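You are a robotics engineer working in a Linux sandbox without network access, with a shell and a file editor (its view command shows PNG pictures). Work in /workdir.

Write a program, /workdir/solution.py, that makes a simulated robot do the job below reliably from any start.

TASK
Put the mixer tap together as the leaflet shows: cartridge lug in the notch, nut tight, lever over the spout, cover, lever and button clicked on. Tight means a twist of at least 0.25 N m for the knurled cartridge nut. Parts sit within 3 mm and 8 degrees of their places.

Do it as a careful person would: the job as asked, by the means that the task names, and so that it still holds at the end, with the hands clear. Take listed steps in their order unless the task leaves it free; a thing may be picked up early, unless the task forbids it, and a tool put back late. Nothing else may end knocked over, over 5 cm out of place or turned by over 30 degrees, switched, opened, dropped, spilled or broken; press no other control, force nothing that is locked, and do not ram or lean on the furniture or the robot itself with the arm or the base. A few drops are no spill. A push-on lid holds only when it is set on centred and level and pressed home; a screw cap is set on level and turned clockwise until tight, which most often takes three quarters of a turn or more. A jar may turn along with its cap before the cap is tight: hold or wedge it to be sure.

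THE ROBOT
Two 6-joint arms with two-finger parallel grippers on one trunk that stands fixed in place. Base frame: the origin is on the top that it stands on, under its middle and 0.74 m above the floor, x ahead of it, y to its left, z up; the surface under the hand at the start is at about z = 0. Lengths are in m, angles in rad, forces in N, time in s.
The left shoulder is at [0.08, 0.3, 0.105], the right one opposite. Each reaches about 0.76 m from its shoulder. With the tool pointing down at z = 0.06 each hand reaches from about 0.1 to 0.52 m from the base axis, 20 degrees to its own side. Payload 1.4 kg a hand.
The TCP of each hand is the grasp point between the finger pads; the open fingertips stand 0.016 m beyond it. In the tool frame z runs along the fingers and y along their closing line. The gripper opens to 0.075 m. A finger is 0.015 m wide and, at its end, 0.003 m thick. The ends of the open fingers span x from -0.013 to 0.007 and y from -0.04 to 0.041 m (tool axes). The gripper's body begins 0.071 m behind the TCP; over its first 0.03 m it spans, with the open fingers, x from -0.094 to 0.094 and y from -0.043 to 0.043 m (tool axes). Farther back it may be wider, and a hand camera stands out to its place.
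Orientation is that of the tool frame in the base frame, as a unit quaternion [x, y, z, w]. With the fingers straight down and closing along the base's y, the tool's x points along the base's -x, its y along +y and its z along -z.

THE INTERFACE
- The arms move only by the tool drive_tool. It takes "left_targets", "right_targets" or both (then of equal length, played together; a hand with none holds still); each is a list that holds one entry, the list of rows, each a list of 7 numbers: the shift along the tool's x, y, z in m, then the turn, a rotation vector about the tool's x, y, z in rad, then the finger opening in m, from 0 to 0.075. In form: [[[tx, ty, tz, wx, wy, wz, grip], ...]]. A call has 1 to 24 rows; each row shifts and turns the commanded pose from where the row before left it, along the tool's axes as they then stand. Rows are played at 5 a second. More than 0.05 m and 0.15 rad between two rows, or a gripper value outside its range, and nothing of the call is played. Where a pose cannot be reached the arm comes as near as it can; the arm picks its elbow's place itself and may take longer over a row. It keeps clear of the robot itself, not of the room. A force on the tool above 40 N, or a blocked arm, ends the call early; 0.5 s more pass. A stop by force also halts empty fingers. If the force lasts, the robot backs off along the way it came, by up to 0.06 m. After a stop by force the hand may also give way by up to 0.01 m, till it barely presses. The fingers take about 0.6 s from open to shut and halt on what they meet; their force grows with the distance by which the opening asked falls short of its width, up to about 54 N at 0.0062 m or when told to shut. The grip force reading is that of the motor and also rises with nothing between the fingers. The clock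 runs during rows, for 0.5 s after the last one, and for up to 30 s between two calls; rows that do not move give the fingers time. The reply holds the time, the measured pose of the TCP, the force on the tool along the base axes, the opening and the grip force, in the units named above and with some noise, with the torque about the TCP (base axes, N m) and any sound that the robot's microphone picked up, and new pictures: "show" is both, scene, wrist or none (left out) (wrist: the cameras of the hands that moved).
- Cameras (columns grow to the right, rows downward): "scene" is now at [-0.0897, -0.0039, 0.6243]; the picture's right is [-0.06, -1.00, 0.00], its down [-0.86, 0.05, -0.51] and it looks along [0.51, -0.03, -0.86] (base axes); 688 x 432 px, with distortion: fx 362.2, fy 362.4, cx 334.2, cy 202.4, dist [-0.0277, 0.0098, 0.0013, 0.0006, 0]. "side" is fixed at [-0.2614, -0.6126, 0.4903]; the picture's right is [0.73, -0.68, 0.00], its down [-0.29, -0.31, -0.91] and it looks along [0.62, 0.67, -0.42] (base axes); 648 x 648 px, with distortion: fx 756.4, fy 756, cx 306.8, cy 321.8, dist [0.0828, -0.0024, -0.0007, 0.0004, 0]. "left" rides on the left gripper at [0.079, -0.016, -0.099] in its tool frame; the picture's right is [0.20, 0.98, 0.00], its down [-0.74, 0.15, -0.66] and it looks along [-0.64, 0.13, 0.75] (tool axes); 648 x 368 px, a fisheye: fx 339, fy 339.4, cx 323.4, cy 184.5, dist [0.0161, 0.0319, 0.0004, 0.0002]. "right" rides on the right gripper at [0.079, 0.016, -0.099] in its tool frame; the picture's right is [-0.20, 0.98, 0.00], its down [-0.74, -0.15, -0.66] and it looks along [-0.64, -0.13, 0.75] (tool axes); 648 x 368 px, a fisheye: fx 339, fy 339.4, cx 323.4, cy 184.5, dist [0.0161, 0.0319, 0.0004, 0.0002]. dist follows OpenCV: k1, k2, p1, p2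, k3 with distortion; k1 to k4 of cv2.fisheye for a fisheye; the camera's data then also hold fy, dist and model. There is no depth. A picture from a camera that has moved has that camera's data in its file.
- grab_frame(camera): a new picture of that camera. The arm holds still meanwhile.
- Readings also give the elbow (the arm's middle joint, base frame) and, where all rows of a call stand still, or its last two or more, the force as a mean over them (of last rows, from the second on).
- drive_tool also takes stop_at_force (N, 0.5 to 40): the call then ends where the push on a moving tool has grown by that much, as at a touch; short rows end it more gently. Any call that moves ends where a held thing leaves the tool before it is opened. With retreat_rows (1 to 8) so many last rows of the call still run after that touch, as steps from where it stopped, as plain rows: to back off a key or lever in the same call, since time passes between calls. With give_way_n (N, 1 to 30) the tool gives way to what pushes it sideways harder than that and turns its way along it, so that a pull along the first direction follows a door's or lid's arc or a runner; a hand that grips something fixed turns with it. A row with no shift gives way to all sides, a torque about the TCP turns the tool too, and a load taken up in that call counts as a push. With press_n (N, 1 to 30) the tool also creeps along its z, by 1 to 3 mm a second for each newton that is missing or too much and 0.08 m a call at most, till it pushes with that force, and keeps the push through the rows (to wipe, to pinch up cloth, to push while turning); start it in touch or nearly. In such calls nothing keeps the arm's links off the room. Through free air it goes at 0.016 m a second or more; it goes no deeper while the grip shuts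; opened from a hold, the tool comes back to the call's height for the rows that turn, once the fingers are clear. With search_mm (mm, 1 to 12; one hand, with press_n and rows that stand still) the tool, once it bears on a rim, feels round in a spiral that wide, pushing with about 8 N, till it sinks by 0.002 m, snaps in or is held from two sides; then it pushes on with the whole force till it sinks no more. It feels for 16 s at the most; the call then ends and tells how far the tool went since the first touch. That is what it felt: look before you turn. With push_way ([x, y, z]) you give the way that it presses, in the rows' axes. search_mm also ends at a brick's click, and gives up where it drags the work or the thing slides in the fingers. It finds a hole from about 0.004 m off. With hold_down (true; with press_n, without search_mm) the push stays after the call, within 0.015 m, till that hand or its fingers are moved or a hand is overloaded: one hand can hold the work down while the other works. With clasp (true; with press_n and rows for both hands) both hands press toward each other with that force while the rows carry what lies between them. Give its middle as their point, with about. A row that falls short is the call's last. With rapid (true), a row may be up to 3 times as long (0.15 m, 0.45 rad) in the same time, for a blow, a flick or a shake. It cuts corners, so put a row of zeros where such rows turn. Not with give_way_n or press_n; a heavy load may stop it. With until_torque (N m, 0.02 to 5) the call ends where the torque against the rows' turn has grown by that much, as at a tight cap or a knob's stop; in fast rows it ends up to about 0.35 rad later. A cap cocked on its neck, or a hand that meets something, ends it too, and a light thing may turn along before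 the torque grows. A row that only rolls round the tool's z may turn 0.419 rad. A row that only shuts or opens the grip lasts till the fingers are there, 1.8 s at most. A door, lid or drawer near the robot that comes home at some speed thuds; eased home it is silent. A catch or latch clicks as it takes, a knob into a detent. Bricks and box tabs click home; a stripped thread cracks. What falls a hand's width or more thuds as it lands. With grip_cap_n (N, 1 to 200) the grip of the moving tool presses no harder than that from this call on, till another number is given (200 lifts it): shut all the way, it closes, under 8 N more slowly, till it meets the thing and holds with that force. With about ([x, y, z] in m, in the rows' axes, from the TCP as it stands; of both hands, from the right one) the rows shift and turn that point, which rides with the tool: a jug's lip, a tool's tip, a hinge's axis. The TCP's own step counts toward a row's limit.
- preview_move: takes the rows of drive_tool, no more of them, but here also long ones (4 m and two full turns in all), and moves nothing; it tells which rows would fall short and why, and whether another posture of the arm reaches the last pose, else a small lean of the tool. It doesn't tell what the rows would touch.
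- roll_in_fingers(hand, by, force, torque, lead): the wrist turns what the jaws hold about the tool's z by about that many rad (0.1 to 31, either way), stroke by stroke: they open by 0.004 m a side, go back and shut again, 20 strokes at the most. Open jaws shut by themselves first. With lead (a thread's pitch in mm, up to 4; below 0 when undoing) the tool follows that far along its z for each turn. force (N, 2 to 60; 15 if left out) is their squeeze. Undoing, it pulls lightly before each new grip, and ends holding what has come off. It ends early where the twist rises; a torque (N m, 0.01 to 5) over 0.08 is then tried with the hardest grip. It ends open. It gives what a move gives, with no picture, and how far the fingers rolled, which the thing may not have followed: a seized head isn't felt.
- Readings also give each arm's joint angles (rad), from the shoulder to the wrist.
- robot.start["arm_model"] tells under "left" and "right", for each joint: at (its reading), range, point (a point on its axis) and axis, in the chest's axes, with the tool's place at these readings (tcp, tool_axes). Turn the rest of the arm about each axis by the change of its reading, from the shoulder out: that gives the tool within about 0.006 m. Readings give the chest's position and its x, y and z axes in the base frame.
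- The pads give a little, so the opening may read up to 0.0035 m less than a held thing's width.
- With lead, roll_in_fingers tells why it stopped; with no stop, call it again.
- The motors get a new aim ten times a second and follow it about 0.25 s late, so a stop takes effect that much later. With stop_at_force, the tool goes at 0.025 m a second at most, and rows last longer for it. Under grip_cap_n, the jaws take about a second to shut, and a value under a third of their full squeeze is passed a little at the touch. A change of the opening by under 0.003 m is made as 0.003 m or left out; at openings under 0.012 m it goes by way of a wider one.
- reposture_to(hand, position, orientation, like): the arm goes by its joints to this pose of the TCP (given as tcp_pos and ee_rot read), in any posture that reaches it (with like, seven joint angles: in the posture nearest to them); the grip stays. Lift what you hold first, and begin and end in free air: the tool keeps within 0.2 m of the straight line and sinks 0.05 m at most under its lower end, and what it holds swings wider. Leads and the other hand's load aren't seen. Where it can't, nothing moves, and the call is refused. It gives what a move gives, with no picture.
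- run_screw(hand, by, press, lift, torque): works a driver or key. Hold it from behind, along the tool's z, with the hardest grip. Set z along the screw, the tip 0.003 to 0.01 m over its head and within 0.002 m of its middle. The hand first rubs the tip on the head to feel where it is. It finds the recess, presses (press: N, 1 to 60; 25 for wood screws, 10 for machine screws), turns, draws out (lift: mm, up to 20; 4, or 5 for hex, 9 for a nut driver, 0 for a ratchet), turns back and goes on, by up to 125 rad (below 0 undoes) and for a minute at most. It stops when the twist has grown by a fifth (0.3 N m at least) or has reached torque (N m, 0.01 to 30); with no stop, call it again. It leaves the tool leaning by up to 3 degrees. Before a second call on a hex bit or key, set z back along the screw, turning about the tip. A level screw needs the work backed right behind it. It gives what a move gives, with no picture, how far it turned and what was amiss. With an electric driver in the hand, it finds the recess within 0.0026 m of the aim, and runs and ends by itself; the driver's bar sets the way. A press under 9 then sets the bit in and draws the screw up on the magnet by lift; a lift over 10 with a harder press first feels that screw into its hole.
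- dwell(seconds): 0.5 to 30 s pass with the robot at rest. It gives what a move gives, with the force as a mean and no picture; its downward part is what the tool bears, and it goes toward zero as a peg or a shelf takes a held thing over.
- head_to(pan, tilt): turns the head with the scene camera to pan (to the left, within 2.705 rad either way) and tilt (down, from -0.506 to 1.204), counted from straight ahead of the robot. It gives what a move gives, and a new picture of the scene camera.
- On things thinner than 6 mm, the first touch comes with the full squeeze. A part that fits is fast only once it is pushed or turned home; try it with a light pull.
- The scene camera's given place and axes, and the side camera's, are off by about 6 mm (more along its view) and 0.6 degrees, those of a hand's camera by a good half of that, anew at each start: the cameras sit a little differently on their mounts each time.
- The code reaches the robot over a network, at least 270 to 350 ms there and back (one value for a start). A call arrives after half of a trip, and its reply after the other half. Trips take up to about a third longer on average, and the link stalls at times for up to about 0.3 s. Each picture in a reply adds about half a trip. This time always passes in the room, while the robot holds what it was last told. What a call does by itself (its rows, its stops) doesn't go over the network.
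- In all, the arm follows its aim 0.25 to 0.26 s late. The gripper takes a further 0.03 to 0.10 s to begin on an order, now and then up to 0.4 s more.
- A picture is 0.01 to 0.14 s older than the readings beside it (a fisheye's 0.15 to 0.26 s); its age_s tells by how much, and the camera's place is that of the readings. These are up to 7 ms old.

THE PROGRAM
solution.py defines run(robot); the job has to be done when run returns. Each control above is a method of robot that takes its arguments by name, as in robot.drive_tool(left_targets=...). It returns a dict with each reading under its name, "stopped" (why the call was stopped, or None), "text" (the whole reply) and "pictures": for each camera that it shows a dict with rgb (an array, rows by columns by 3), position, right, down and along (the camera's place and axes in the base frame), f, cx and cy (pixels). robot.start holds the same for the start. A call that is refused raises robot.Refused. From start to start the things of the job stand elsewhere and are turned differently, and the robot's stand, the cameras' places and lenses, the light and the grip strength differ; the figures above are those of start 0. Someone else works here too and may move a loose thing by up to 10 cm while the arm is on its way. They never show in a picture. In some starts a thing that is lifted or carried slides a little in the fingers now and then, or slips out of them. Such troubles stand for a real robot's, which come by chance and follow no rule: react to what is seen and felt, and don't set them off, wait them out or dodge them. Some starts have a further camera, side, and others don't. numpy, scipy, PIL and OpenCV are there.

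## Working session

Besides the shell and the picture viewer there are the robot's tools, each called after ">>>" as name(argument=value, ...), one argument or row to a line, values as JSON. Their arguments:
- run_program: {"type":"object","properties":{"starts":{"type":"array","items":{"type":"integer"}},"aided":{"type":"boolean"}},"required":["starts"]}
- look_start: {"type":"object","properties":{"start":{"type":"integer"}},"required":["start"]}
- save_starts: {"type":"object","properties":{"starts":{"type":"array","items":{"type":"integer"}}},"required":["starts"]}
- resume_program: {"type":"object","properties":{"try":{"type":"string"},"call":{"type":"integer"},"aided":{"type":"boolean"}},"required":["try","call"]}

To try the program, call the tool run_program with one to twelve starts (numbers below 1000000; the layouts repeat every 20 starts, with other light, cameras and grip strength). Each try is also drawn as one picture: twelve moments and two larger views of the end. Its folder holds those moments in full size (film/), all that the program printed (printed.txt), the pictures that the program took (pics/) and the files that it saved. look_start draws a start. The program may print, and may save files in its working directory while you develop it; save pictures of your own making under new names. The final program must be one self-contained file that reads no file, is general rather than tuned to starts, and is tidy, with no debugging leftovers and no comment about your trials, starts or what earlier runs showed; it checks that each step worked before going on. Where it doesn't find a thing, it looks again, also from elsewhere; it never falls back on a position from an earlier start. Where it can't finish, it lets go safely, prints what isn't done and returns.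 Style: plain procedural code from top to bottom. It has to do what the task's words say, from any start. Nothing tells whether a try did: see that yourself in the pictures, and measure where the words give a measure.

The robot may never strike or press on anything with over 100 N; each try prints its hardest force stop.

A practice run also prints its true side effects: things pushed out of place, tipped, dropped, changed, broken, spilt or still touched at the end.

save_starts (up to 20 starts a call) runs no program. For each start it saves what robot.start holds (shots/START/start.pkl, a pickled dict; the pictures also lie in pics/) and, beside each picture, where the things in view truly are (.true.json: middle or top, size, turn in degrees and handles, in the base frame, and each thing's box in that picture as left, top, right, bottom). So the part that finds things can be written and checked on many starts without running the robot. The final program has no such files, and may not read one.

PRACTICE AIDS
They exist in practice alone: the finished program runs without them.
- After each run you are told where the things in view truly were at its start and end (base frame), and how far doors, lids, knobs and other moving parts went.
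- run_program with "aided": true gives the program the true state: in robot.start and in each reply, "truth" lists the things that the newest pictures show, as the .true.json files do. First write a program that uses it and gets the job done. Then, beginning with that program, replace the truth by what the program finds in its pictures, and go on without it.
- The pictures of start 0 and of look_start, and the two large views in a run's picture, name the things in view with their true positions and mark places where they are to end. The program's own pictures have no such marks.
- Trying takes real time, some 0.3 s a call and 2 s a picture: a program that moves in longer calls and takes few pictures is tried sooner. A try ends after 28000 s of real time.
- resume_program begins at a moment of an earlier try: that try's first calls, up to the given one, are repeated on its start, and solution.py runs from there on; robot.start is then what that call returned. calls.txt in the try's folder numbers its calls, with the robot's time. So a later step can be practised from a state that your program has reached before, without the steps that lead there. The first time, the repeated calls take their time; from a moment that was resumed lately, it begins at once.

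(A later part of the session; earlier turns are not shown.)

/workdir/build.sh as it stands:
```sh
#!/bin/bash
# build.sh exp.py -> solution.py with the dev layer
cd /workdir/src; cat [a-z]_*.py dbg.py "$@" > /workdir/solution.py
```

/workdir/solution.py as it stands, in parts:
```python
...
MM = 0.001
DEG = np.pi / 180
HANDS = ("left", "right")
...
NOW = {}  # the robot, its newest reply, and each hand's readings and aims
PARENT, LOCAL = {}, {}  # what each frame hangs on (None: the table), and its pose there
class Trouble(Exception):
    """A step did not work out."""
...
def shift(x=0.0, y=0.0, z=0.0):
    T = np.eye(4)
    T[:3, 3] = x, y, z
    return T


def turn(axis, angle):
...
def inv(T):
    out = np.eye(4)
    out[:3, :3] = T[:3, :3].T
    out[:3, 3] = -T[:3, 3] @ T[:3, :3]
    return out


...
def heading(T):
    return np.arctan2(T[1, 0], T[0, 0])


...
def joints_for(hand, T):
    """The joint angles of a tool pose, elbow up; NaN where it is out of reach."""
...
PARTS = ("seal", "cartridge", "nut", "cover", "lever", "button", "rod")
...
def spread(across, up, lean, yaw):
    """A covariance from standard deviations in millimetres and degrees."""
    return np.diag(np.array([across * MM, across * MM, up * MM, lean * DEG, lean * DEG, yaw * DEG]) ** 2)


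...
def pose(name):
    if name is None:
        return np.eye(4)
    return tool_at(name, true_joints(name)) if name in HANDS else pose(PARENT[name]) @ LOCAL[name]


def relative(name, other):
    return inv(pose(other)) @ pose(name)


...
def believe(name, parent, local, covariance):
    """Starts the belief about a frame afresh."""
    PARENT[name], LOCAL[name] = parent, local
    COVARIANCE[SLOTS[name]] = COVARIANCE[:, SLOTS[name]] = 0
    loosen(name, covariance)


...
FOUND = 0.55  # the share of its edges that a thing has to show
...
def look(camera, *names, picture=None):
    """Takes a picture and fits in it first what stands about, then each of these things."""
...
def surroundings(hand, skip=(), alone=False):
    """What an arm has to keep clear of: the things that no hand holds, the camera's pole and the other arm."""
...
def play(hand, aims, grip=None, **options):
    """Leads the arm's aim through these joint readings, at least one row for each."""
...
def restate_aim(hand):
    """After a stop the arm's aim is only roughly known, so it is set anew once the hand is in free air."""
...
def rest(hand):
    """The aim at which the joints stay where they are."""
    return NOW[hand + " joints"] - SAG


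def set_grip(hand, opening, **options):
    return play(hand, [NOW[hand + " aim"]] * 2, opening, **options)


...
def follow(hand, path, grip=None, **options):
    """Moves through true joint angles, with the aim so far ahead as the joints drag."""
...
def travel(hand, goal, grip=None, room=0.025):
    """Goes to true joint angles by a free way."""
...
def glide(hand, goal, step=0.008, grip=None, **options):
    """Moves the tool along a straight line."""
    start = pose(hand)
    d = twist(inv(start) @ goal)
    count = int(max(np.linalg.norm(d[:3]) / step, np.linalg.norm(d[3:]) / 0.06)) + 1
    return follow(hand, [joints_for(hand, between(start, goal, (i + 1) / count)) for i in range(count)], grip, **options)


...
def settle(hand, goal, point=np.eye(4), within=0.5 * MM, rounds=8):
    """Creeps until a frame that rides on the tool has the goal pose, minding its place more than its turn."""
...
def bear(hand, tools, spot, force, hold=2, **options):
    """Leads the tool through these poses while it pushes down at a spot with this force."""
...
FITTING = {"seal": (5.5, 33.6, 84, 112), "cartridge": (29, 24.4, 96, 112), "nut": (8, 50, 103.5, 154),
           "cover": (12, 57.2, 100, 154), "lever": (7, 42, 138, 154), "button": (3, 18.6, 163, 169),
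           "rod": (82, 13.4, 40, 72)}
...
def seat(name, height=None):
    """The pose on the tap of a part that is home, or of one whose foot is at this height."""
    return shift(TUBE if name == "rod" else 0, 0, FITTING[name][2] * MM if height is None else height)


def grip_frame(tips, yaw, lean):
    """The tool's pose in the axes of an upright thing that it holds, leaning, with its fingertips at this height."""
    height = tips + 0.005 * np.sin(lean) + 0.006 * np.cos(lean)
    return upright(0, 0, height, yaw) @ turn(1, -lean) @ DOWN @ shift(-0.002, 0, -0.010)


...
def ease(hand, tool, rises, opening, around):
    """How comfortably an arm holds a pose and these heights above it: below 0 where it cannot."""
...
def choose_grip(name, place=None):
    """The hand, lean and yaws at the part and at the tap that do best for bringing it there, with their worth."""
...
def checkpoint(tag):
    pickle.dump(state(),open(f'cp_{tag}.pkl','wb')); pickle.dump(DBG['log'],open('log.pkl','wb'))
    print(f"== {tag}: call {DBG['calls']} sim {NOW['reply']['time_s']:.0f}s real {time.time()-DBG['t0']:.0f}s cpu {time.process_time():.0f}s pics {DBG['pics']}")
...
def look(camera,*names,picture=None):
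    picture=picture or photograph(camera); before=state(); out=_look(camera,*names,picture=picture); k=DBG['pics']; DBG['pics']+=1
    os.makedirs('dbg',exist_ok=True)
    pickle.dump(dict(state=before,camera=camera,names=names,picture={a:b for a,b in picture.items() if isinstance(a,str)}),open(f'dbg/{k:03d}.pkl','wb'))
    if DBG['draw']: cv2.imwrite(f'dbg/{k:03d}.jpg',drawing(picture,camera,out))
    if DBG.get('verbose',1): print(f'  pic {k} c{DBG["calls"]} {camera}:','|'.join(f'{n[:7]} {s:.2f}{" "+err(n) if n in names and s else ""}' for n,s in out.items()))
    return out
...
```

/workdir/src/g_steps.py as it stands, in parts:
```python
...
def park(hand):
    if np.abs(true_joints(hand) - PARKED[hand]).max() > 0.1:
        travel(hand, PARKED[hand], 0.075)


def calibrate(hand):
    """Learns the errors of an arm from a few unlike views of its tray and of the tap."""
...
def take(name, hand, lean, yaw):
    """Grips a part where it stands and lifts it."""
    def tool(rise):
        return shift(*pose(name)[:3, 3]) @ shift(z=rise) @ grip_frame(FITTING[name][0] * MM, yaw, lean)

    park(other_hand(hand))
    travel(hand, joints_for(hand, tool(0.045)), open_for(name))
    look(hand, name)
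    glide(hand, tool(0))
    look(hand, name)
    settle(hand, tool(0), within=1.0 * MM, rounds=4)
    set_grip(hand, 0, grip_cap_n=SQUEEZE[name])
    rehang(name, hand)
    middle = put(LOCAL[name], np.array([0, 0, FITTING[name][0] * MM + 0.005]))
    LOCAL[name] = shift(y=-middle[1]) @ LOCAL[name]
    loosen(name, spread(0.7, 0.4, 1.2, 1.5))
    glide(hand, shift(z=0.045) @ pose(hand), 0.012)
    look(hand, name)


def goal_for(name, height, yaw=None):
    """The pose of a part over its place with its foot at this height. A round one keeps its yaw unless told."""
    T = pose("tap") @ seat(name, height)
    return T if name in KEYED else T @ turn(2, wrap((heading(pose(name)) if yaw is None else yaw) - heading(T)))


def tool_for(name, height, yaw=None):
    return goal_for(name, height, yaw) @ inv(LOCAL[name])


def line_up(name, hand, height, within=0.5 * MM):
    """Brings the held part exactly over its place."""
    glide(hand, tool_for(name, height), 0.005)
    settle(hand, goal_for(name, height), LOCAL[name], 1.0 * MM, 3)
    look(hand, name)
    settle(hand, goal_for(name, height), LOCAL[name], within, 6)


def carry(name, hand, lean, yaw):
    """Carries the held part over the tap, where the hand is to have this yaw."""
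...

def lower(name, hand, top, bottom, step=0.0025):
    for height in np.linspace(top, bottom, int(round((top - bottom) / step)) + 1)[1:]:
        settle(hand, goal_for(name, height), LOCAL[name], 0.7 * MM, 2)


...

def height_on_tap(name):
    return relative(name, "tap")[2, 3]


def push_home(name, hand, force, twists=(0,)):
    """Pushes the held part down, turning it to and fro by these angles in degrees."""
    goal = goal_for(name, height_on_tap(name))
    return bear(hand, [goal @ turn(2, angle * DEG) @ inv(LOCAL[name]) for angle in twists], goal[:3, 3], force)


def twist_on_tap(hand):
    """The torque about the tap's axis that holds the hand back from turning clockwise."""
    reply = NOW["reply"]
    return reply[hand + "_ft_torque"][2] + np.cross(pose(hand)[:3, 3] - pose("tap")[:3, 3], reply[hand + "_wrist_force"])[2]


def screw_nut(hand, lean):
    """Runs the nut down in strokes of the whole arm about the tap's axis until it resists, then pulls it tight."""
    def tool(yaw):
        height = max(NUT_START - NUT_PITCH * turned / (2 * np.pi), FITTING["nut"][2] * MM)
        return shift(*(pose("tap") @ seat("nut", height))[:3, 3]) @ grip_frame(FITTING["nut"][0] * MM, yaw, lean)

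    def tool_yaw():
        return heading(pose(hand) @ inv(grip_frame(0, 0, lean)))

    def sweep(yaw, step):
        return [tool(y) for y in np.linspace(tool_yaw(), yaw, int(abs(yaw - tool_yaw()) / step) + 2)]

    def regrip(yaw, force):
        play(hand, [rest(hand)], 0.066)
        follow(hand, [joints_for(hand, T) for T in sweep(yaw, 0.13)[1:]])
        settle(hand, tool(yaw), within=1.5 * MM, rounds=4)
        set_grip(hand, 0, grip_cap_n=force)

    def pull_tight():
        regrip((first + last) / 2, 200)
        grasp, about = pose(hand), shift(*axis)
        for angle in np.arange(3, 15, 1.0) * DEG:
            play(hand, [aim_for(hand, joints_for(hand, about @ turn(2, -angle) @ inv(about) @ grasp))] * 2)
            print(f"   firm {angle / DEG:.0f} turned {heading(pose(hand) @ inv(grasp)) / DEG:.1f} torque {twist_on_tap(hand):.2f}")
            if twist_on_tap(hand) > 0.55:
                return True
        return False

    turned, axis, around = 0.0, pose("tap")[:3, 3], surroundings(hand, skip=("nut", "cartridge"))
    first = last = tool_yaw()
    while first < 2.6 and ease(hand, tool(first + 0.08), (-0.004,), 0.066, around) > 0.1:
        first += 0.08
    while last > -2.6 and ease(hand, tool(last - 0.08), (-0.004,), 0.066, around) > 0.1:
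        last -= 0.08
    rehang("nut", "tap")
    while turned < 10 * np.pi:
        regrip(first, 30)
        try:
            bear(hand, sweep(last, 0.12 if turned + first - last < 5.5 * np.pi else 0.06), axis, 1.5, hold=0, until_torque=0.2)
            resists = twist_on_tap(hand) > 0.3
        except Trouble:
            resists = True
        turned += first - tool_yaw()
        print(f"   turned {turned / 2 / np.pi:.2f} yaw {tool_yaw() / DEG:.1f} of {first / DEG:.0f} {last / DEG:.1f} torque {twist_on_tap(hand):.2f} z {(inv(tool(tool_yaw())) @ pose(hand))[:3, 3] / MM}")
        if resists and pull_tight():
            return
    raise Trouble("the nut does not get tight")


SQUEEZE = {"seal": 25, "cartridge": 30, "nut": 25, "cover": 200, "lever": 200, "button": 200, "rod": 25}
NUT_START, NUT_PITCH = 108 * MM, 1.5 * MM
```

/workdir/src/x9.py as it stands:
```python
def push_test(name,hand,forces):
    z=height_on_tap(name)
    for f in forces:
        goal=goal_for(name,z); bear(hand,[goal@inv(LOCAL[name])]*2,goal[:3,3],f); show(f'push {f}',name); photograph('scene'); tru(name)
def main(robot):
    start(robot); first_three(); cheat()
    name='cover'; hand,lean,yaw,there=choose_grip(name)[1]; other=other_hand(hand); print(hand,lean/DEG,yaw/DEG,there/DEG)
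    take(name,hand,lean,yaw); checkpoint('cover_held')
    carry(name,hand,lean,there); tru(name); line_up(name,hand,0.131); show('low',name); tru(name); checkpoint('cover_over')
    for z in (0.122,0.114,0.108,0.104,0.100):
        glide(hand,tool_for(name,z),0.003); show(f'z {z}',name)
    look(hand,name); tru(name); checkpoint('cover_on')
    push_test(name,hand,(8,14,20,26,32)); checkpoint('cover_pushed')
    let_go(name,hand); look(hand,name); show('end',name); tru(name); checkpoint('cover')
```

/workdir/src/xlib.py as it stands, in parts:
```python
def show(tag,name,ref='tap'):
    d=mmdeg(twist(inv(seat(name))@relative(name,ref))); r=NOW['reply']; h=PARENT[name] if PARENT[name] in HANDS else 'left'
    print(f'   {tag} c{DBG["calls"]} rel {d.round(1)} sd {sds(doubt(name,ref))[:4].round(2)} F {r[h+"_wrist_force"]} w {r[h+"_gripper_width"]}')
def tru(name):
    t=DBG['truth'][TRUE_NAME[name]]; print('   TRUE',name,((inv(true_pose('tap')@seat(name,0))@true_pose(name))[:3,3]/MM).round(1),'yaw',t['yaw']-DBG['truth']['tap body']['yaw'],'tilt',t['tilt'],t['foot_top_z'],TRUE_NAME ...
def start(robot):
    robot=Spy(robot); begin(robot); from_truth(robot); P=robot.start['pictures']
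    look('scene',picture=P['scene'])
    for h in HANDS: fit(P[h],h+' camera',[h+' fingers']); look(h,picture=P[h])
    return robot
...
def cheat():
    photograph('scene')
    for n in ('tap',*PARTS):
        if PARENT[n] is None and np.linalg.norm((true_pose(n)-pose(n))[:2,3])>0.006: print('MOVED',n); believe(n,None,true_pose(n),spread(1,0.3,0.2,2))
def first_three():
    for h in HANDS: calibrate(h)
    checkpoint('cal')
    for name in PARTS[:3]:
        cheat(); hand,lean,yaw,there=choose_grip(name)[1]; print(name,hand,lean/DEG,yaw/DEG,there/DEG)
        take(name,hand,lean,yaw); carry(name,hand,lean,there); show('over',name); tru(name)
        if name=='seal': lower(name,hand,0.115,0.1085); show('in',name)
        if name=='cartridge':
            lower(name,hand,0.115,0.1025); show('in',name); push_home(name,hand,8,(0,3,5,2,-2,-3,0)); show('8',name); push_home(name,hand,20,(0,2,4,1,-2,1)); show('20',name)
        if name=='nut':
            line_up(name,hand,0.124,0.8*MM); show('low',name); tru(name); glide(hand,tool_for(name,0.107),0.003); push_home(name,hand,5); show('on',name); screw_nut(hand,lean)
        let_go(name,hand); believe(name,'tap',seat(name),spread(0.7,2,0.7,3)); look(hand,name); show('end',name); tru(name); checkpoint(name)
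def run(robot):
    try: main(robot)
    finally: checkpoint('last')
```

```bash
cd /workdir/src; python3 - <<'EOF'
s=open('g_steps.py').read()
a=s.index('def lower('); b=s.index('def twist_on_tap')
s=s[:a]+'''def height_on_tap(name):
    return relative(name, "tap")[2, 3]


def lower(name, hand, bottom, step=0.0025):
    """Creeps down with the held part. Where it catches on a rim it feels about with a light push."""
    top = height_on_tap(name)
    for height in np.linspace(top, bottom, int(round((top - bottom) / step)) + 1)[1:]:
        settle(hand, goal_for(name, height), LOCAL[name], 0.7 * MM, 2)
        show(f"lower {height / MM:.1f}", name)
        for radius in (1 * MM, 2 * MM, 3 * MM):
            if height_on_tap(name) < height + 0.003:
                break
            goal = goal_for(name, height_on_tap(name))
            circle = [shift(radius * np.cos(a), radius * np.sin(a)) @ goal for a in np.arange(11) * np.pi / 4]
            bear(hand, [T @ inv(LOCAL[name]) for T in circle + [goal]], goal[:3, 3], 4)
            show(f"felt {radius / MM:.1f}", name)
        if height_on_tap(name) > height + 0.003:
            return False
    return True


def push_home(name, hand, forces, twists=(0, 0)):
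    """Pushes the held part down ever harder, turning it to and fro by these degrees, till it clicks. Then it eases off."""
    goal, clicked = goal_for(name, height_on_tap(name)), False
    tools = [goal @ turn(2, angle * DEG) @ inv(LOCAL[name]) for angle in twists]
    for force in forces:
        clicked = "snap" in bear(hand, tools, goal[:3, 3], force)["text"]
        show(f"push {force}", name)
        if clicked:
            break
    tools = [goal_for(name, max(height_on_tap(name) + 0.004, FITTING[name][2] * MM)) @ inv(LOCAL[name])] if False else tools[-1:]
    bear(hand, tools, goal[:3, 3], force / 2, hold=0)
    bear(hand, tools, goal[:3, 3], 0)
    show("eased", name)
    return clicked


def let_go(name, hand):
    """Opens the fingers and draws them up clear of the tap."""
    set_grip(hand, min(FITTING[name][1] * MM + 0.014, 0.075))
    believe(name, "tap", seat(name), spread(0.7, 2, 0.7, 3))
    glide(hand, shift(z=0.045) @ pose(hand), 0.012)


'''+s[b:]
s=s.replace('''    tools = [goal_for(name, max(height_on_tap(name) + 0.004, FITTING[name][2] * MM)) @ inv(LOCAL[name])] if False else tools[-1:]
''','''    tools = tools[-1:]
''')
a=s.index('def screw_nut('); b=s.index('SQUEEZE = ')
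s=s[:a]+'''def screw_nut(hand, lean):
    """Runs the nut down in strokes of the whole arm about the tap's axis, the last of it in short steps till it is tight."""
    def tool(yaw):
        height = max(NUT_START - NUT_PITCH * turned / (2 * np.pi), FITTING["nut"][2] * MM)
        return shift(*(pose("tap") @ seat("nut", height))[:3, 3]) @ grip_frame(FITTING["nut"][0] * MM, yaw, lean)

    def tool_yaw():
        return heading(pose(hand) @ inv(grip_frame(0, 0, lean)))

    def sweep(a, b):
        return [tool(yaw) for yaw in np.linspace(a, b, int(abs(a - b) / 0.13) + 2)]

    def regrip(yaw):
        play(hand, [rest(hand)], 0.066)
        if NOW.pop(hand + " stopped", False):
            restate_aim(hand)
        follow(hand, [joints_for(hand, T) for T in sweep(tool_yaw(), yaw)[1:]])
        settle(hand, tool(yaw), within=1.5 * MM, rounds=4)
        set_grip(hand, 0, grip_cap_n=200)
        return tool_yaw()

    turned, axis, around = 0.0, pose("tap")[:3, 3], surroundings(hand, skip=("nut", "cartridge"))
    first = last = tool_yaw()
    while first < 2.6 and ease(hand, tool(first + 0.08), (-0.004,), 0.066, around) > 0.1:
        first += 0.08
    while last > -2.6 and ease(hand, tool(last - 0.08), (-0.004,), 0.066, around) > 0.1:
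        last -= 0.08
    believe("nut", "tap", seat("nut"), spread(0.5, 2, 0.5, 1))
    while turned < FREE_TURN - 0.3:
        yaw = regrip(first)
        try:
            bear(hand, sweep(yaw, max(last, yaw - FREE_TURN + turned)), axis, 1.5, hold=0, until_torque=0.6)
        except Trouble:
            break
        finally:
            turned += yaw - tool_yaw()
            print(f"   turned {turned / 2 / np.pi:.2f} yaw {tool_yaw() / DEG:.1f} of {first / DEG:.0f} {last / DEG:.1f} torque {twist_on_tap(hand):.2f} z {(inv(tool(tool_yaw())) @ pose(hand))[:3, 3] / MM}")
    while turned < 10 * np.pi:
        yaw = start = regrip(0.85 * first + 0.15 * last)
        while yaw > 0.15 * first + 0.85 * last:
            step = 7 * DEG if twist_on_tap(hand) < 0.2 else 1.5 * DEG
            bear(hand, [tool(yaw), tool(yaw - step)], axis, 1.5, hold=0)
            yaw -= step
            print(f"   fine {(turned + start - yaw) / 2 / np.pi:.2f} lag {(tool_yaw() - yaw) / DEG:.1f} torque {twist_on_tap(hand):.2f} z {(inv(tool(tool_yaw())) @ pose(hand))[:3, 3] / MM}")
            if twist_on_tap(hand) > 0.55:
                play(hand, [rest(hand)])
                return
        turned += start - tool_yaw()
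    raise Trouble("the nut does not get tight")


'''+s[b:]
s=s.replace("NUT_START, NUT_PITCH = 108 * MM, 1.5 * MM","NUT_START, NUT_PITCH, FREE_TURN = 108 * MM, 1.5 * MM, 2.8 * 2 * np.pi")
s=s.replace('''    look(hand, name)
    glide(hand, tool(0))''','''    if look(hand, name)[name] < FOUND:
        cheat()
        travel(hand, joints_for(hand, tool(0.045)))
        look(hand, name)
    glide(hand, tool(0))''')
open('g_steps.py','w').write(s)
s=open('xlib.py').read()
a=s.index('def first_three'); b=s.index('def run(')
s=s[:a]+'''def one(name):
    cheat(); plan=choose_grip(name)[1]
    if plan is None: print('NO GRIP',name); return
    hand,lean,yaw,there=plan; print(name,hand,lean/DEG,yaw/DEG,there/DEG)
    take(name,hand,lean,yaw); carry(name,hand,lean,there); show('over',name); tru(name); checkpoint(name+'_over')
    if name=='seal': lower(name,hand,0.1085)
    if name=='cartridge': lower(name,hand,0.1025); push_home(name,hand,(8,18),(0,3,5,2,-2,-3,0))
    if name=='nut': glide(hand,tool_for(name,0.122),0.005); line_up(name,hand,0.120); tru(name); lower(name,hand,0.1075); screw_nut(hand,lean)
    if name=='cover': glide(hand,tool_for(name,0.133),0.005); line_up(name,hand,0.131); glide(hand,tool_for(name,0.108),0.003); lower(name,hand,0.101); push_home(name,hand,(14,20,25,30,35))
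    if name=='lever': lower(name,hand,0.138); look(hand,name); tru(name); push_home(name,hand,(5,10,15,20,25,30,35))
    if name=='button': lower(name,hand,0.163); look(hand,name); tru(name); push_home(name,hand,(5,10,15,20,25,30))
    if name=='rod': lower(name,hand,0.058,0.005)
    let_go(name,hand); look(hand,name); show('end',name); tru(name); checkpoint(name)
'''+s[b:]
open('xlib.py','w').write(s)
open('x9.py','w').write('''def main(robot):
    start(robot)
    for h in HANDS: calibrate(h)
    for name in PARTS: one(name)
    for h in HANDS: park(h)
''')
EOF
cd ..; ./build.sh xlib.py x9.py; python3 -c "import ast;ast.parse(open('solution.py').read())"
```

```text
(no output)
```

>>> run_program(
  starts=[2,0,9,16],
  aided=true,
)

```text
start 2: the program ran to its end; ended at 621 s after 368 calls; force stops 0; side effects: none; picture: runs/019_start2/film.png
truly, at the start (base frame, m): tap body middle [0.286, -0.004, 0.056], turned -74.0 degrees; seal plate middle [0.235, 0.185, 0.011], turned -90.0 degrees; tap cartridge middle [0.31, 0.253, 0.034], turned -180.0 degrees; waste rod middle [0.41, -0.305, 0.053], turned -90.0 degrees; knurled cartridge nut middle [0.4, 0.19, 0.017], turned -90.0 degrees; dome cover middle [0.395, -0.22, 0.024], turned -90.0 degrees; tap lever middle [0.267, -0.225, 0.021], turned -90.0 degrees; lever button middle [0.26, -0.305, 0.011], turned -90.0 degrees; green lever tray middle [0.32, -0.26, 0.02], turned -90.0 degrees; green cartridge tray middle [0.32, 0.22, 0.006], turned -90.0 degrees; mixer tap leaflet middle [0.572, -0.006, 0.133], turned -90.0 degrees; blue bulb tray middle [0.52, -0.524, -0.184], turned -90.0 degrees
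truly, at the end (base frame, m): tap body middle [0.286, -0.004, 0.056], turned -74.0 degrees; seal plate middle [0.309, 0.002, 0.09], turned -11.0 degrees; tap cartridge middle [0.311, 0.003, 0.125], turned -74.0 degrees; waste rod middle [0.353, 0.015, 0.083], turned -6.0 degrees; knurled cartridge nut middle [0.309, 0.002, 0.116], turned -18.0 degrees; dome cover middle [0.309, 0.002, 0.119], turned 30.0 degrees; tap lever middle [0.278, -0.006, 0.154], turned -75.0 degrees; lever button middle [0.309, 0.003, 0.169], turned 50.0 degrees; green lever tray middle [0.32, -0.26, 0.02], turned -90.0 degrees; green cartridge tray middle [0.32, 0.22, 0.006], turned -90.0 degrees
UE button [  0.3  -0.4 164. ] yaw 124.0 tilt 1 [0.164, 0.176] True tap [0.286, -0.004, 0.056] -74.0
   push 5 c327 rel [ -0.3  -0.1   1.7   0.1   0.3 124.3] sd [0.36 0.63 0.57 0.47] F [-0.3, 0.5, 3.1] w 0.0174
   push 10 c328 rel [ -0.6   0.6   1.5   0.2   0.  124.2] sd [0.4  0.66 0.64 0.47] F [-1.1, -1.1, 7.8] w 0.0174
   push 15 c329 rel [ -0.6   1.    0.9   0.2  -0.2 124.1] sd [0.43 0.68 0.69 0.48] F [0.0, -0.2, 14.3] w 0.0174
   ! 330 drive_tool heard: snap
   push 20 c330 rel [ -0.    1.6  -0.3   0.3  -0.6 124.2] sd [0.49 0.69 0.71 0.48] F [-1.3, -1.7, 19.8] w 0.0174
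   eased c332 rel [  0.2  -0.7   0.7   0.    0.4 124.2] sd [0.56 0.74 0.82 0.49] F [-0.5, -1.2, -2.2] w 0.0174
  pic 48 c335 right: left tr 0.84|cover 0.58|lever 0.74|button 0.76 err [-0.1 -0.2  1.2] yaw -124 tilt 0.1/0
   end c335 rel [ 0.1 -0.3  1.  -0.   0.1 -0. ] sd [0.55 0.39 0.7  0.63] F [0.0, 0.1, 0.2] w 0.0751
   TRUE button [  0.3  -0.4 163. ] yaw 124.0 tilt 0 [0.163, 0.174] True tap [0.286, -0.004, 0.056] -74.0
== button: call 335 sim 569s real 809s cpu 17s pics 49
rod right 25.0 -50.0 29.999999999999996
  pic 49 c338 right: right t 0.82|rod 0.77 err [-0.2  0.  -0.1] yaw 0 tilt 0.1/0
  pic 50 c340 right: right t 0.83|rod 0.70 err [-0.2  0.  -0.1] yaw 0 tilt 0.0/0
  pic 51 c345 right: right t 0.81|rod 0.71 err [ 0.6 -0.   0.7] yaw -1 tilt 0.4/1
  pic 52 c347 right: left tr 0.84|lever 0.77|button 0.78|rod 0.81 err [0.6 0.9 0. ] yaw -3 tilt 0.3/0
  pic 53 c352 right: left tr 0.84|cover 0.64|lever 0.78|button 0.74|rod 0.80 err [0.7 0.6 0.5] yaw -3 tilt 0.1/1
   over c358 rel [ 2.1  1.3 32.5 -0.1 -0.4 63.9] sd [0.68 0.82 0.84 0.54] F [-0.3, 0.3, -0.3] w 0.0129
   TRUE rod [ 3.1  1.  73. ] yaw 67.0 tilt 1 [0.073, 0.17] True tap [0.286, -0.004, 0.056] -74.0
== rod_over: call 358 sim 605s real 844s cpu 18s pics 54
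   lower 67.7 c360 rel [-2.3 -0.7 28.2 -0.1  0.6 63.7] sd [0.85 0.97 0.99 0.55] F [-0.2, 0.2, -1.3] w 0.0126
   lower 62.8 c362 rel [-2.6 -0.9 23.9  0.3  0.5 63.7] sd [0.9  1.02 1.02 0.55] F [1.2, 1.6, 1.2] w 0.0126
   lower 58.0 c364 rel [-0.6 -0.4 16.3  0.  -0.1 63.8] sd [0.92 1.03 1.04 0.55] F [-0.1, -0.4, -0.5] w 0.0126
  pic 54 c367 right: left tr 0.84|lever 0.71|button 0.79|rod 0.00
   end c367 rel [ 0.  0. -0.  0.  0.  0.] sd [0.7 0.7 2.  0.7] F [0.7, 0.5, 0.1] w 0.0751
   TRUE rod [-1.3  0.2 35. ] yaw 68.0 tilt 2 [0.035, 0.131] True tap [0.286, -0.004, 0.056] -74.0
== rod: call 367 sim 616s real 861s cpu 18s pics 55
== last: call 368 sim 621s real 865s cpu 18s pics 55

start 0: the program ran to its end; ended at 656 s after 381 calls; force stops 0; side effects: none; picture: runs/019_start0/film.png
truly, at the start (base frame, m): tap body middle [0.25, -0.007, 0.056], turned -28.0 degrees; seal plate middle [0.185, 0.185, 0.011], turned -90.0 degrees; tap cartridge middle [0.26, 0.253, 0.034], turned -180.0 degrees; waste rod middle [0.36, -0.305, 0.053], turned -90.0 degrees; knurled cartridge nut middle [0.35, 0.19, 0.017], turned -90.0 degrees; dome cover middle [0.345, -0.22, 0.024], turned -90.0 degrees; tap lever middle [0.217, -0.225, 0.021], turned -90.0 degrees; lever button middle [0.21, -0.305, 0.011], turned -90.0 degrees; green lever tray middle [0.27, -0.26, 0.02], turned -90.0 degrees; green cartridge tray middle [0.27, 0.22, 0.006], turned -90.0 degrees; mixer tap leaflet middle [0.517, -0.02, 0.133], turned -90.0 degrees
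truly, at the end (base frame, m): tap body middle [0.161, -0.032, 0.056], turned -27.0 degrees; seal plate middle [0.171, -0.01, 0.09], turned -31.0 degrees; tap cartridge middle [0.173, -0.008, 0.125], turned -28.0 degrees; waste rod middle [0.192, 0.029, 0.083], turned 30.0 degrees; knurled cartridge nut middle [0.172, -0.01, 0.116], turned -49.0 degrees; dome cover middle [0.172, -0.01, 0.119], turned 29.0 degrees; tap lever middle [0.158, -0.038, 0.154], turned -27.0 degrees; lever button middle [0.172, -0.009, 0.169], turned 29.0 degrees; green lever tray middle [0.27, -0.26, 0.02], turned -90.0 degrees; green cartridge tray middle [0.27, 0.22, 0.006], turned -90.0 degrees
.032, 0.056] -27.0
   push 5 c338 rel [-0.2 -0.3  1.8  0.   0.1 55.9] sd [0.36 0.59 0.45 0.49] F [0.6, -0.4, 2.9] w 0.0181
   push 10 c339 rel [-0.1 -0.7  1.5 -0.1  0.1 55.9] sd [0.37 0.6  0.46 0.49] F [0.4, -1.4, 8.3] w 0.0181
   push 15 c340 rel [ 0.3 -1.1  0.7 -0.3 -0.1 55.9] sd [0.4  0.62 0.5  0.49] F [0.5, -1.6, 11.6] w 0.0181
   push 20 c341 rel [ 0.8 -1.2 -0.3 -0.4 -0.3 56. ] sd [0.42 0.63 0.54 0.49] F [-0.2, -2.0, 17.3] w 0.0181
   ! 342 drive_tool heard: snap
   push 25 c342 rel [ 2.3 -0.9 -5.1 -0.8 -1.5 56. ] sd [0.48 0.67 0.63 0.49] F [-0.4, -1.8, 20.3] w 0.0181
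   eased c344 rel [-0.5 -0.   1.   0.1 -0.1 55.9] sd [0.53 0.7  0.72 0.5 ] F [0.1, -0.8, -2.1] w 0.0181
  pic 48 c347 right: left tr 0.83|right t 0.79|cover 0.72|lever 0.72|button 0.78 err [-0.5 -0.9  1.1] yaw -56 tilt 0.1/0
   end c347 rel [-0.1 -0.1  1.  -0.   0.   0. ] sd [0.56 0.37 0.7  0.63] F [-0.2, 0.5, -0.1] w 0.0748
   TRUE button [ -1.2  -0.6 163. ] yaw 56.0 tilt 0 [0.163, 0.174] True tap [0.161, -0.032, 0.056] -27.0
== button: call 347 sim 599s real 859s cpu 18s pics 49
rod right 20.0 -50.0 70.0
  pic 49 c350 right: right t 0.82|rod 0.74 err [-0.  -0.2 -0.1] yaw 0 tilt 0.2/0
  pic 50 c352 right: right t 0.83|rod 0.76 err [ 0.  -0.2 -0.1] yaw 0 tilt 0.2/0
  pic 51 c358 right: right t 0.82|rod 0.72 err [ 0.6 -0.2 -0.3] yaw -0 tilt 0.5/1
  pic 52 c360 right: left tr 0.85|lever 0.73|button 0.75|rod 0.76 err [0.2 0.7 0.6] yaw 0 tilt 0.1/1
  pic 53 c365 right: left tr 0.85|cover 0.65|lever 0.73|button 0.75|rod 0.74 err [-0.7 -0.4  0.3] yaw -0 tilt 0.8/1
   over c371 rel [ 0.3 -0.3 34.5 -0.2 -0.1 56. ] sd [0.66 0.86 0.71 0.53] F [-0.4, 0.3, -1.1] w 0.0127
   TRUE rod [-0.1 -0.1 74. ] yaw 56.0 tilt 0 [0.074, 0.171] True tap [0.161, -0.032, 0.056] -27.0
== rod_over: call 371 sim 639s real 903s cpu 19s pics 54
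   lower 69.0 c373 rel [-0.7 -0.1 29.8  0.1  0.  56.2] sd [0.75 0.94 0.82 0.54] F [0.7, -0.5, -1.6] w 0.0127
   lower 63.5 c375 rel [-0.8  0.3 25.1  0.1 -0.  56.1] sd [0.8  0.98 0.86 0.54] F [-0.8, -0.2, -0.5] w 0.0127
   lower 58.0 c377 rel [ 0.   0.4 16.4  0.  -0.2 56. ] sd [0.83 1.01 0.91 0.54] F [-1.2, -1.2, -1.5] w 0.0127
  pic 54 c380 right: left tr 0.84|lever 0.75|button 0.77|rod 0.00
   end c380 rel [ 0.  0. -0.  0.  0.  0.] sd [0.7 0.7 2.  0.7] F [0.2, -0.9, 0.0] w 0.0748
   TRUE rod [-0.1 -0.1 35. ] yaw 57.0 tilt 0 [0.035, 0.131] True tap [0.161, -0.032, 0.056] -27.0
== rod: call 380 sim 650s real 922s cpu 19s pics 55
== last: call 381 sim 656s real 927s cpu 19s pics 55

start 9: the program crashed; ended at 675 s after 378 calls; force stops 0; side effects: none; picture: runs/019_start9/film.png
truly, at the start (base frame, m): tap body middle [0.236, -0.025, 0.056], turned -157.0 degrees; seal plate middle [0.185, 0.185, 0.011], turned -90.0 degrees; tap cartridge middle [0.26, 0.253, 0.034], turned -180.0 degrees; waste rod middle [0.36, -0.305, 0.053], turned -90.0 degrees; knurled cartridge nut middle [0.35, 0.19, 0.017], turned -90.0 degrees; dome cover middle [0.345, -0.22, 0.024], turned -90.0 degrees; tap lever middle [0.217, -0.225, 0.021], turned -90.0 degrees; lever button middle [0.21, -0.305, 0.011], turned -90.0 degrees; green lever tray middle [0.27, -0.26, 0.02], turned -90.0 degrees; green cartridge tray middle [0.27, 0.22, 0.006], turned -90.0 degrees; mixer tap leaflet middle [0.517, -0.02, 0.133], turned -90.0 degrees
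truly, at the end (base frame, m): tap body middle [0.16, -0.035, 0.056], turned -158.0 degrees; seal plate middle [0.17, -0.058, 0.09], turned -32.0 degrees; tap cartridge middle [0.17, -0.058, 0.125], turned -156.0 degrees; waste rod middle [0.358, -0.305, 0.053], turned -79.0 degrees; knurled cartridge nut middle [0.169, -0.057, 0.116], turned -75.0 degrees; dome cover middle [0.169, -0.057, 0.119], turned 58.0 degrees; tap lever middle [0.157, -0.026, 0.154], turned -157.0 degrees; lever button middle [0.169, -0.056, 0.169], turned 49.0 degrees; green lever tray middle [0.27, -0.26, 0.02], turned -90.0 degrees; mixer tap leaflet middle [0.517, -0.02, 0.133], turned -90.0 degrees; green cartridge tray middle [0.27, 0.22, 0.006], turned -90.0 degrees
 0.3, 11.5] w 0.0179
   push 20 c361 rel [  -0.8    1.3    0.2    0.     0.7 -152.8] sd [0.37 0.63 0.46 0.48] F [0.1, -0.6, 16.6] w 0.0179
   ! 362 drive_tool heard: snap
   push 25 c362 rel [  -1.8    2.1   -4.2   -0.8    1.8 -152.7] sd [0.39 0.66 0.56 0.48] F [1.0, 0.0, 20.8] w 0.0179
   eased c364 rel [   0.2    0.4    1.3    0.4    0.1 -152.8] sd [0.44 0.72 0.64 0.49] F [-0.2, 0.1, -4.9] w 0.0179
  pic 48 c367 right: tap 0.71|left tr 0.83|cover 0.69|lever 0.69|button 0.75 err [-0.2 -1.6  1.2] yaw 153 tilt 0.5/0
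   end c367 rel [-0.   0.2  1.2 -0.1 -0.4 -0. ] sd [0.45 0.5  0.65 0.62] F [0.5, 0.7, 1.0] w 0.0745
   TRUE button [  1.5  -0.5 163. ] yaw 207.0 tilt 0 [0.163, 0.174] True tap [0.16, -0.035, 0.056] -158.0
== button: call 367 sim 654s real 989s cpu 18s pics 49
rod right 25.0 -50.0 90.0
  pic 49 c370 right: right t 0.82|rod 0.75 err [-0.1  0.  -0.2] yaw 0 tilt 0.2/0
  pic 50 c372 right: right t 0.83|rod 0.74 err [-0.1  0.  -0.3] yaw 0 tilt 0.2/0
   ! 378 drive_tool stopped in row 5 (right hand): the held thing left the tool; the commanded pose is now the measured one
== last: call 378 sim 675s real 1011s cpu 19s pics 51
Traceback (most recent call last):
  File "solution.py", line 1192, in run
    try: main(robot)
         ~~~~^^^^^^^
  File "solution.py", line 1197, in main
    for name in PARTS: one(name)
                       ~~~^^^^^^
  File "solution.py", line 1182, in one
    take(name,hand,lean,yaw); carry(name,hand,lean,there); show('over',name); tru(name); checkpoint(name+'_over')
    ~~~~^^^^^^^^^^^^^^^^^^^^
  File "solution.py", line 967, in take
    glide(hand, shift(z=0.045) @ pose(hand), 0.012)
    ~~~~~^^^^^^^^^^^^^^^^^^^^^^^^^^^^^^^^^^^^^^^^^^
  File "solution.py", line 799, in glide
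    return follow(hand, [joints_for(hand, between(start, goal, (i + 1) / count)) for i in range(count)], grip, **options)
  File "solution.py", line 774, in follow
    return play(hand, [*(aims + way * DRAG), aims[-1] + way[-1] * DRAG, aims[-1]], grip, **options)
  File "solution.py", line 739, in play
    raise Trouble(f"the {hand} arm was stopped ({reply['stopped'] or 'out of reach'})")
<run_path>.Trouble: the right arm was stopped (stopped in row 5 (right hand): the held thing left the tool; the commanded pose is now the measured one)

start 16: the program ran to its end; ended at 662 s after 370 calls; force stops 0; side effects: none; picture: runs/019_start16/film.png
truly, at the start (base frame, m): tap body middle [0.26, -0.147, 0.056], turned -80.0 degrees; seal plate middle [0.185, 0.085, 0.011], turned -90.0 degrees; tap cartridge middle [0.26, 0.153, 0.034], turned -180.0 degrees; waste rod middle [0.36, -0.405, 0.053], turned -90.0 degrees; knurled cartridge nut middle [0.35, 0.09, 0.017], turned -90.0 degrees; dome cover middle [0.345, -0.32, 0.024], turned -90.0 degrees; tap lever middle [0.217, -0.325, 0.021], turned -90.0 degrees; lever button middle [0.21, -0.405, 0.011], turned -90.0 degrees; green lever tray middle [0.27, -0.36, 0.02], turned -90.0 degrees; mixer tap leaflet middle [0.517, -0.12, 0.133], turned -90.0 degrees; green cartridge tray middle [0.27, 0.12, 0.006], turned -90.0 degrees
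truly, at the end (base frame, m): tap body middle [0.26, -0.147, 0.056], turned -80.0 degrees; seal plate middle [0.284, -0.143, 0.09], turned -58.0 degrees; tap cartridge middle [0.285, -0.143, 0.125], turned -80.0 degrees; waste rod middle [0.327, -0.136, 0.083], turned 2.0 degrees; knurled cartridge nut middle [0.283, -0.143, 0.116], turned -83.0 degrees; dome cover middle [0.283, -0.143, 0.119], turned 50.0 degrees; tap lever middle [0.252, -0.149, 0.154], turned -80.0 degrees; lever button middle [0.284, -0.143, 0.169], turned 84.0 degrees; green lever tray middle [0.27, -0.36, 0.02], turned -90.0 degrees; mixer tap leaflet middle [0.517, -0.12, 0.133], turned -90.0 degrees
 tr 0.83|cover 0.73|lever 0.72|button 0.80 err [-0.  -0.4  1.2] yaw -1 tilt 0.5/1
   TRUE button [ -0.    0.2 164. ] yaw 163.0 tilt 1 [0.164, 0.176] True tap [0.26, -0.147, 0.056] -80.0
   push 5 c333 rel [ -0.3   0.6   1.8   0.6  -0.2 162.5] sd [0.45 0.52 0.45 0.5 ] F [-1.6, -0.7, 3.2] w 0.0175
   push 10 c334 rel [ -0.    0.8   1.2   0.3  -0.4 162.6] sd [0.46 0.53 0.48 0.5 ] F [-1.8, -0.5, 8.3] w 0.0175
   ! 335 drive_tool heard: snap
   push 15 c335 rel [  0.5   1.4  -0.1  -0.1  -0.8 162.5] sd [0.49 0.55 0.52 0.5 ] F [-1.8, -0.4, 11.8] w 0.0175
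   eased c337 rel [  0.3   0.3   0.9  -0.   -0.3 162.6] sd [0.52 0.56 0.55 0.5 ] F [-1.5, 0.4, -1.0] w 0.0175
  pic 48 c340 right: left tr 0.85|cover 0.69|lever 0.70|button 0.75 err [-0.3 -0.4  1.1] yaw -164 tilt 0.0/0
   end c340 rel [-0.2  0.4  1.1 -0.1 -0.   0. ] sd [0.52 0.43 0.66 0.62] F [0.0, -1.0, -0.3] w 0.0748
   TRUE button [ -0.    0.2 163. ] yaw 164.0 tilt 0 [0.163, 0.174] True tap [0.26, -0.147, 0.056] -80.0
== button: call 340 sim 611s real 846s cpu 17s pics 49
rod right 20.0 -70.0 20.0
  pic 49 c343 right: right t 0.83|rod 0.75 err [ 0.  -0.1 -0.3] yaw 0 tilt 0.1/0
  pic 50 c345 right: right t 0.83|rod 0.67 err [-0.  -0.1 -0.3] yaw 0 tilt 0.1/0
  pic 51 c350 right: right t 0.83|rod 0.74 err [-0.1 -0.7 -0.4] yaw 0 tilt 0.4/0
  pic 52 c352 right: left tr 0.83|right t 0.81|lever 0.75|button 0.74|rod 0.81 err [-0.4 -0.5 -0.1] yaw 0 tilt 1.2/1
  pic 53 c356 right: left tr 0.83|right t 0.81|cover 0.68|lever 0.77|button 0.74|rod 0.78 err [1.  0.4 0. ] yaw -1 tilt 0.2/0
   over c360 rel [ 0.1  0.3 34.7  0.  -0.1 80.6] sd [0.6  0.98 0.67 0.59] F [-0.1, 0.2, -1.2] w 0.0128
   TRUE rod [ 1.4  0.6 75. ] yaw 81.0 tilt 0 [0.075, 0.171] True tap [0.26, -0.147, 0.056] -80.0
== rod_over: call 360 sim 646s real 881s cpu 18s pics 54
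   lower 69.1 c362 rel [ 0.3  0.9 28.6  0.1 -0.3 80.8] sd [0.66 1.03 0.72 0.59] F [-0.1, 0.2, -0.6] w 0.0128
   lower 63.6 c364 rel [ 0.7  0.3 22.8 -0.1 -0.3 81.2] sd [0.69 1.05 0.81 0.6 ] F [0.6, 0.3, -0.9] w 0.0128
   lower 58.0 c366 rel [ 0.8  0.8 17.2  0.  -0.4 81.4] sd [0.7  1.06 0.83 0.6 ] F [-1.1, 0.4, -1.7] w 0.0128
  pic 54 c369 right: left tr 0.84|right t 0.81|lever 0.74|button 0.79|rod 0.00
   end c369 rel [-0. -0.  0.  0.  0.  0.] sd [0.7 0.7 2.  0.7] F [0.1, 0.1, 0.2] w 0.0748
   TRUE rod [ 0.4  0.8 35. ] yaw 82.0 tilt 0 [0.035, 0.131] True tap [0.26, -0.147, 0.056] -80.0
== rod: call 369 sim 658s real 902s cpu 18s pics 55
== last: call 370 sim 662s real 905s cpu 18s pics 55
```

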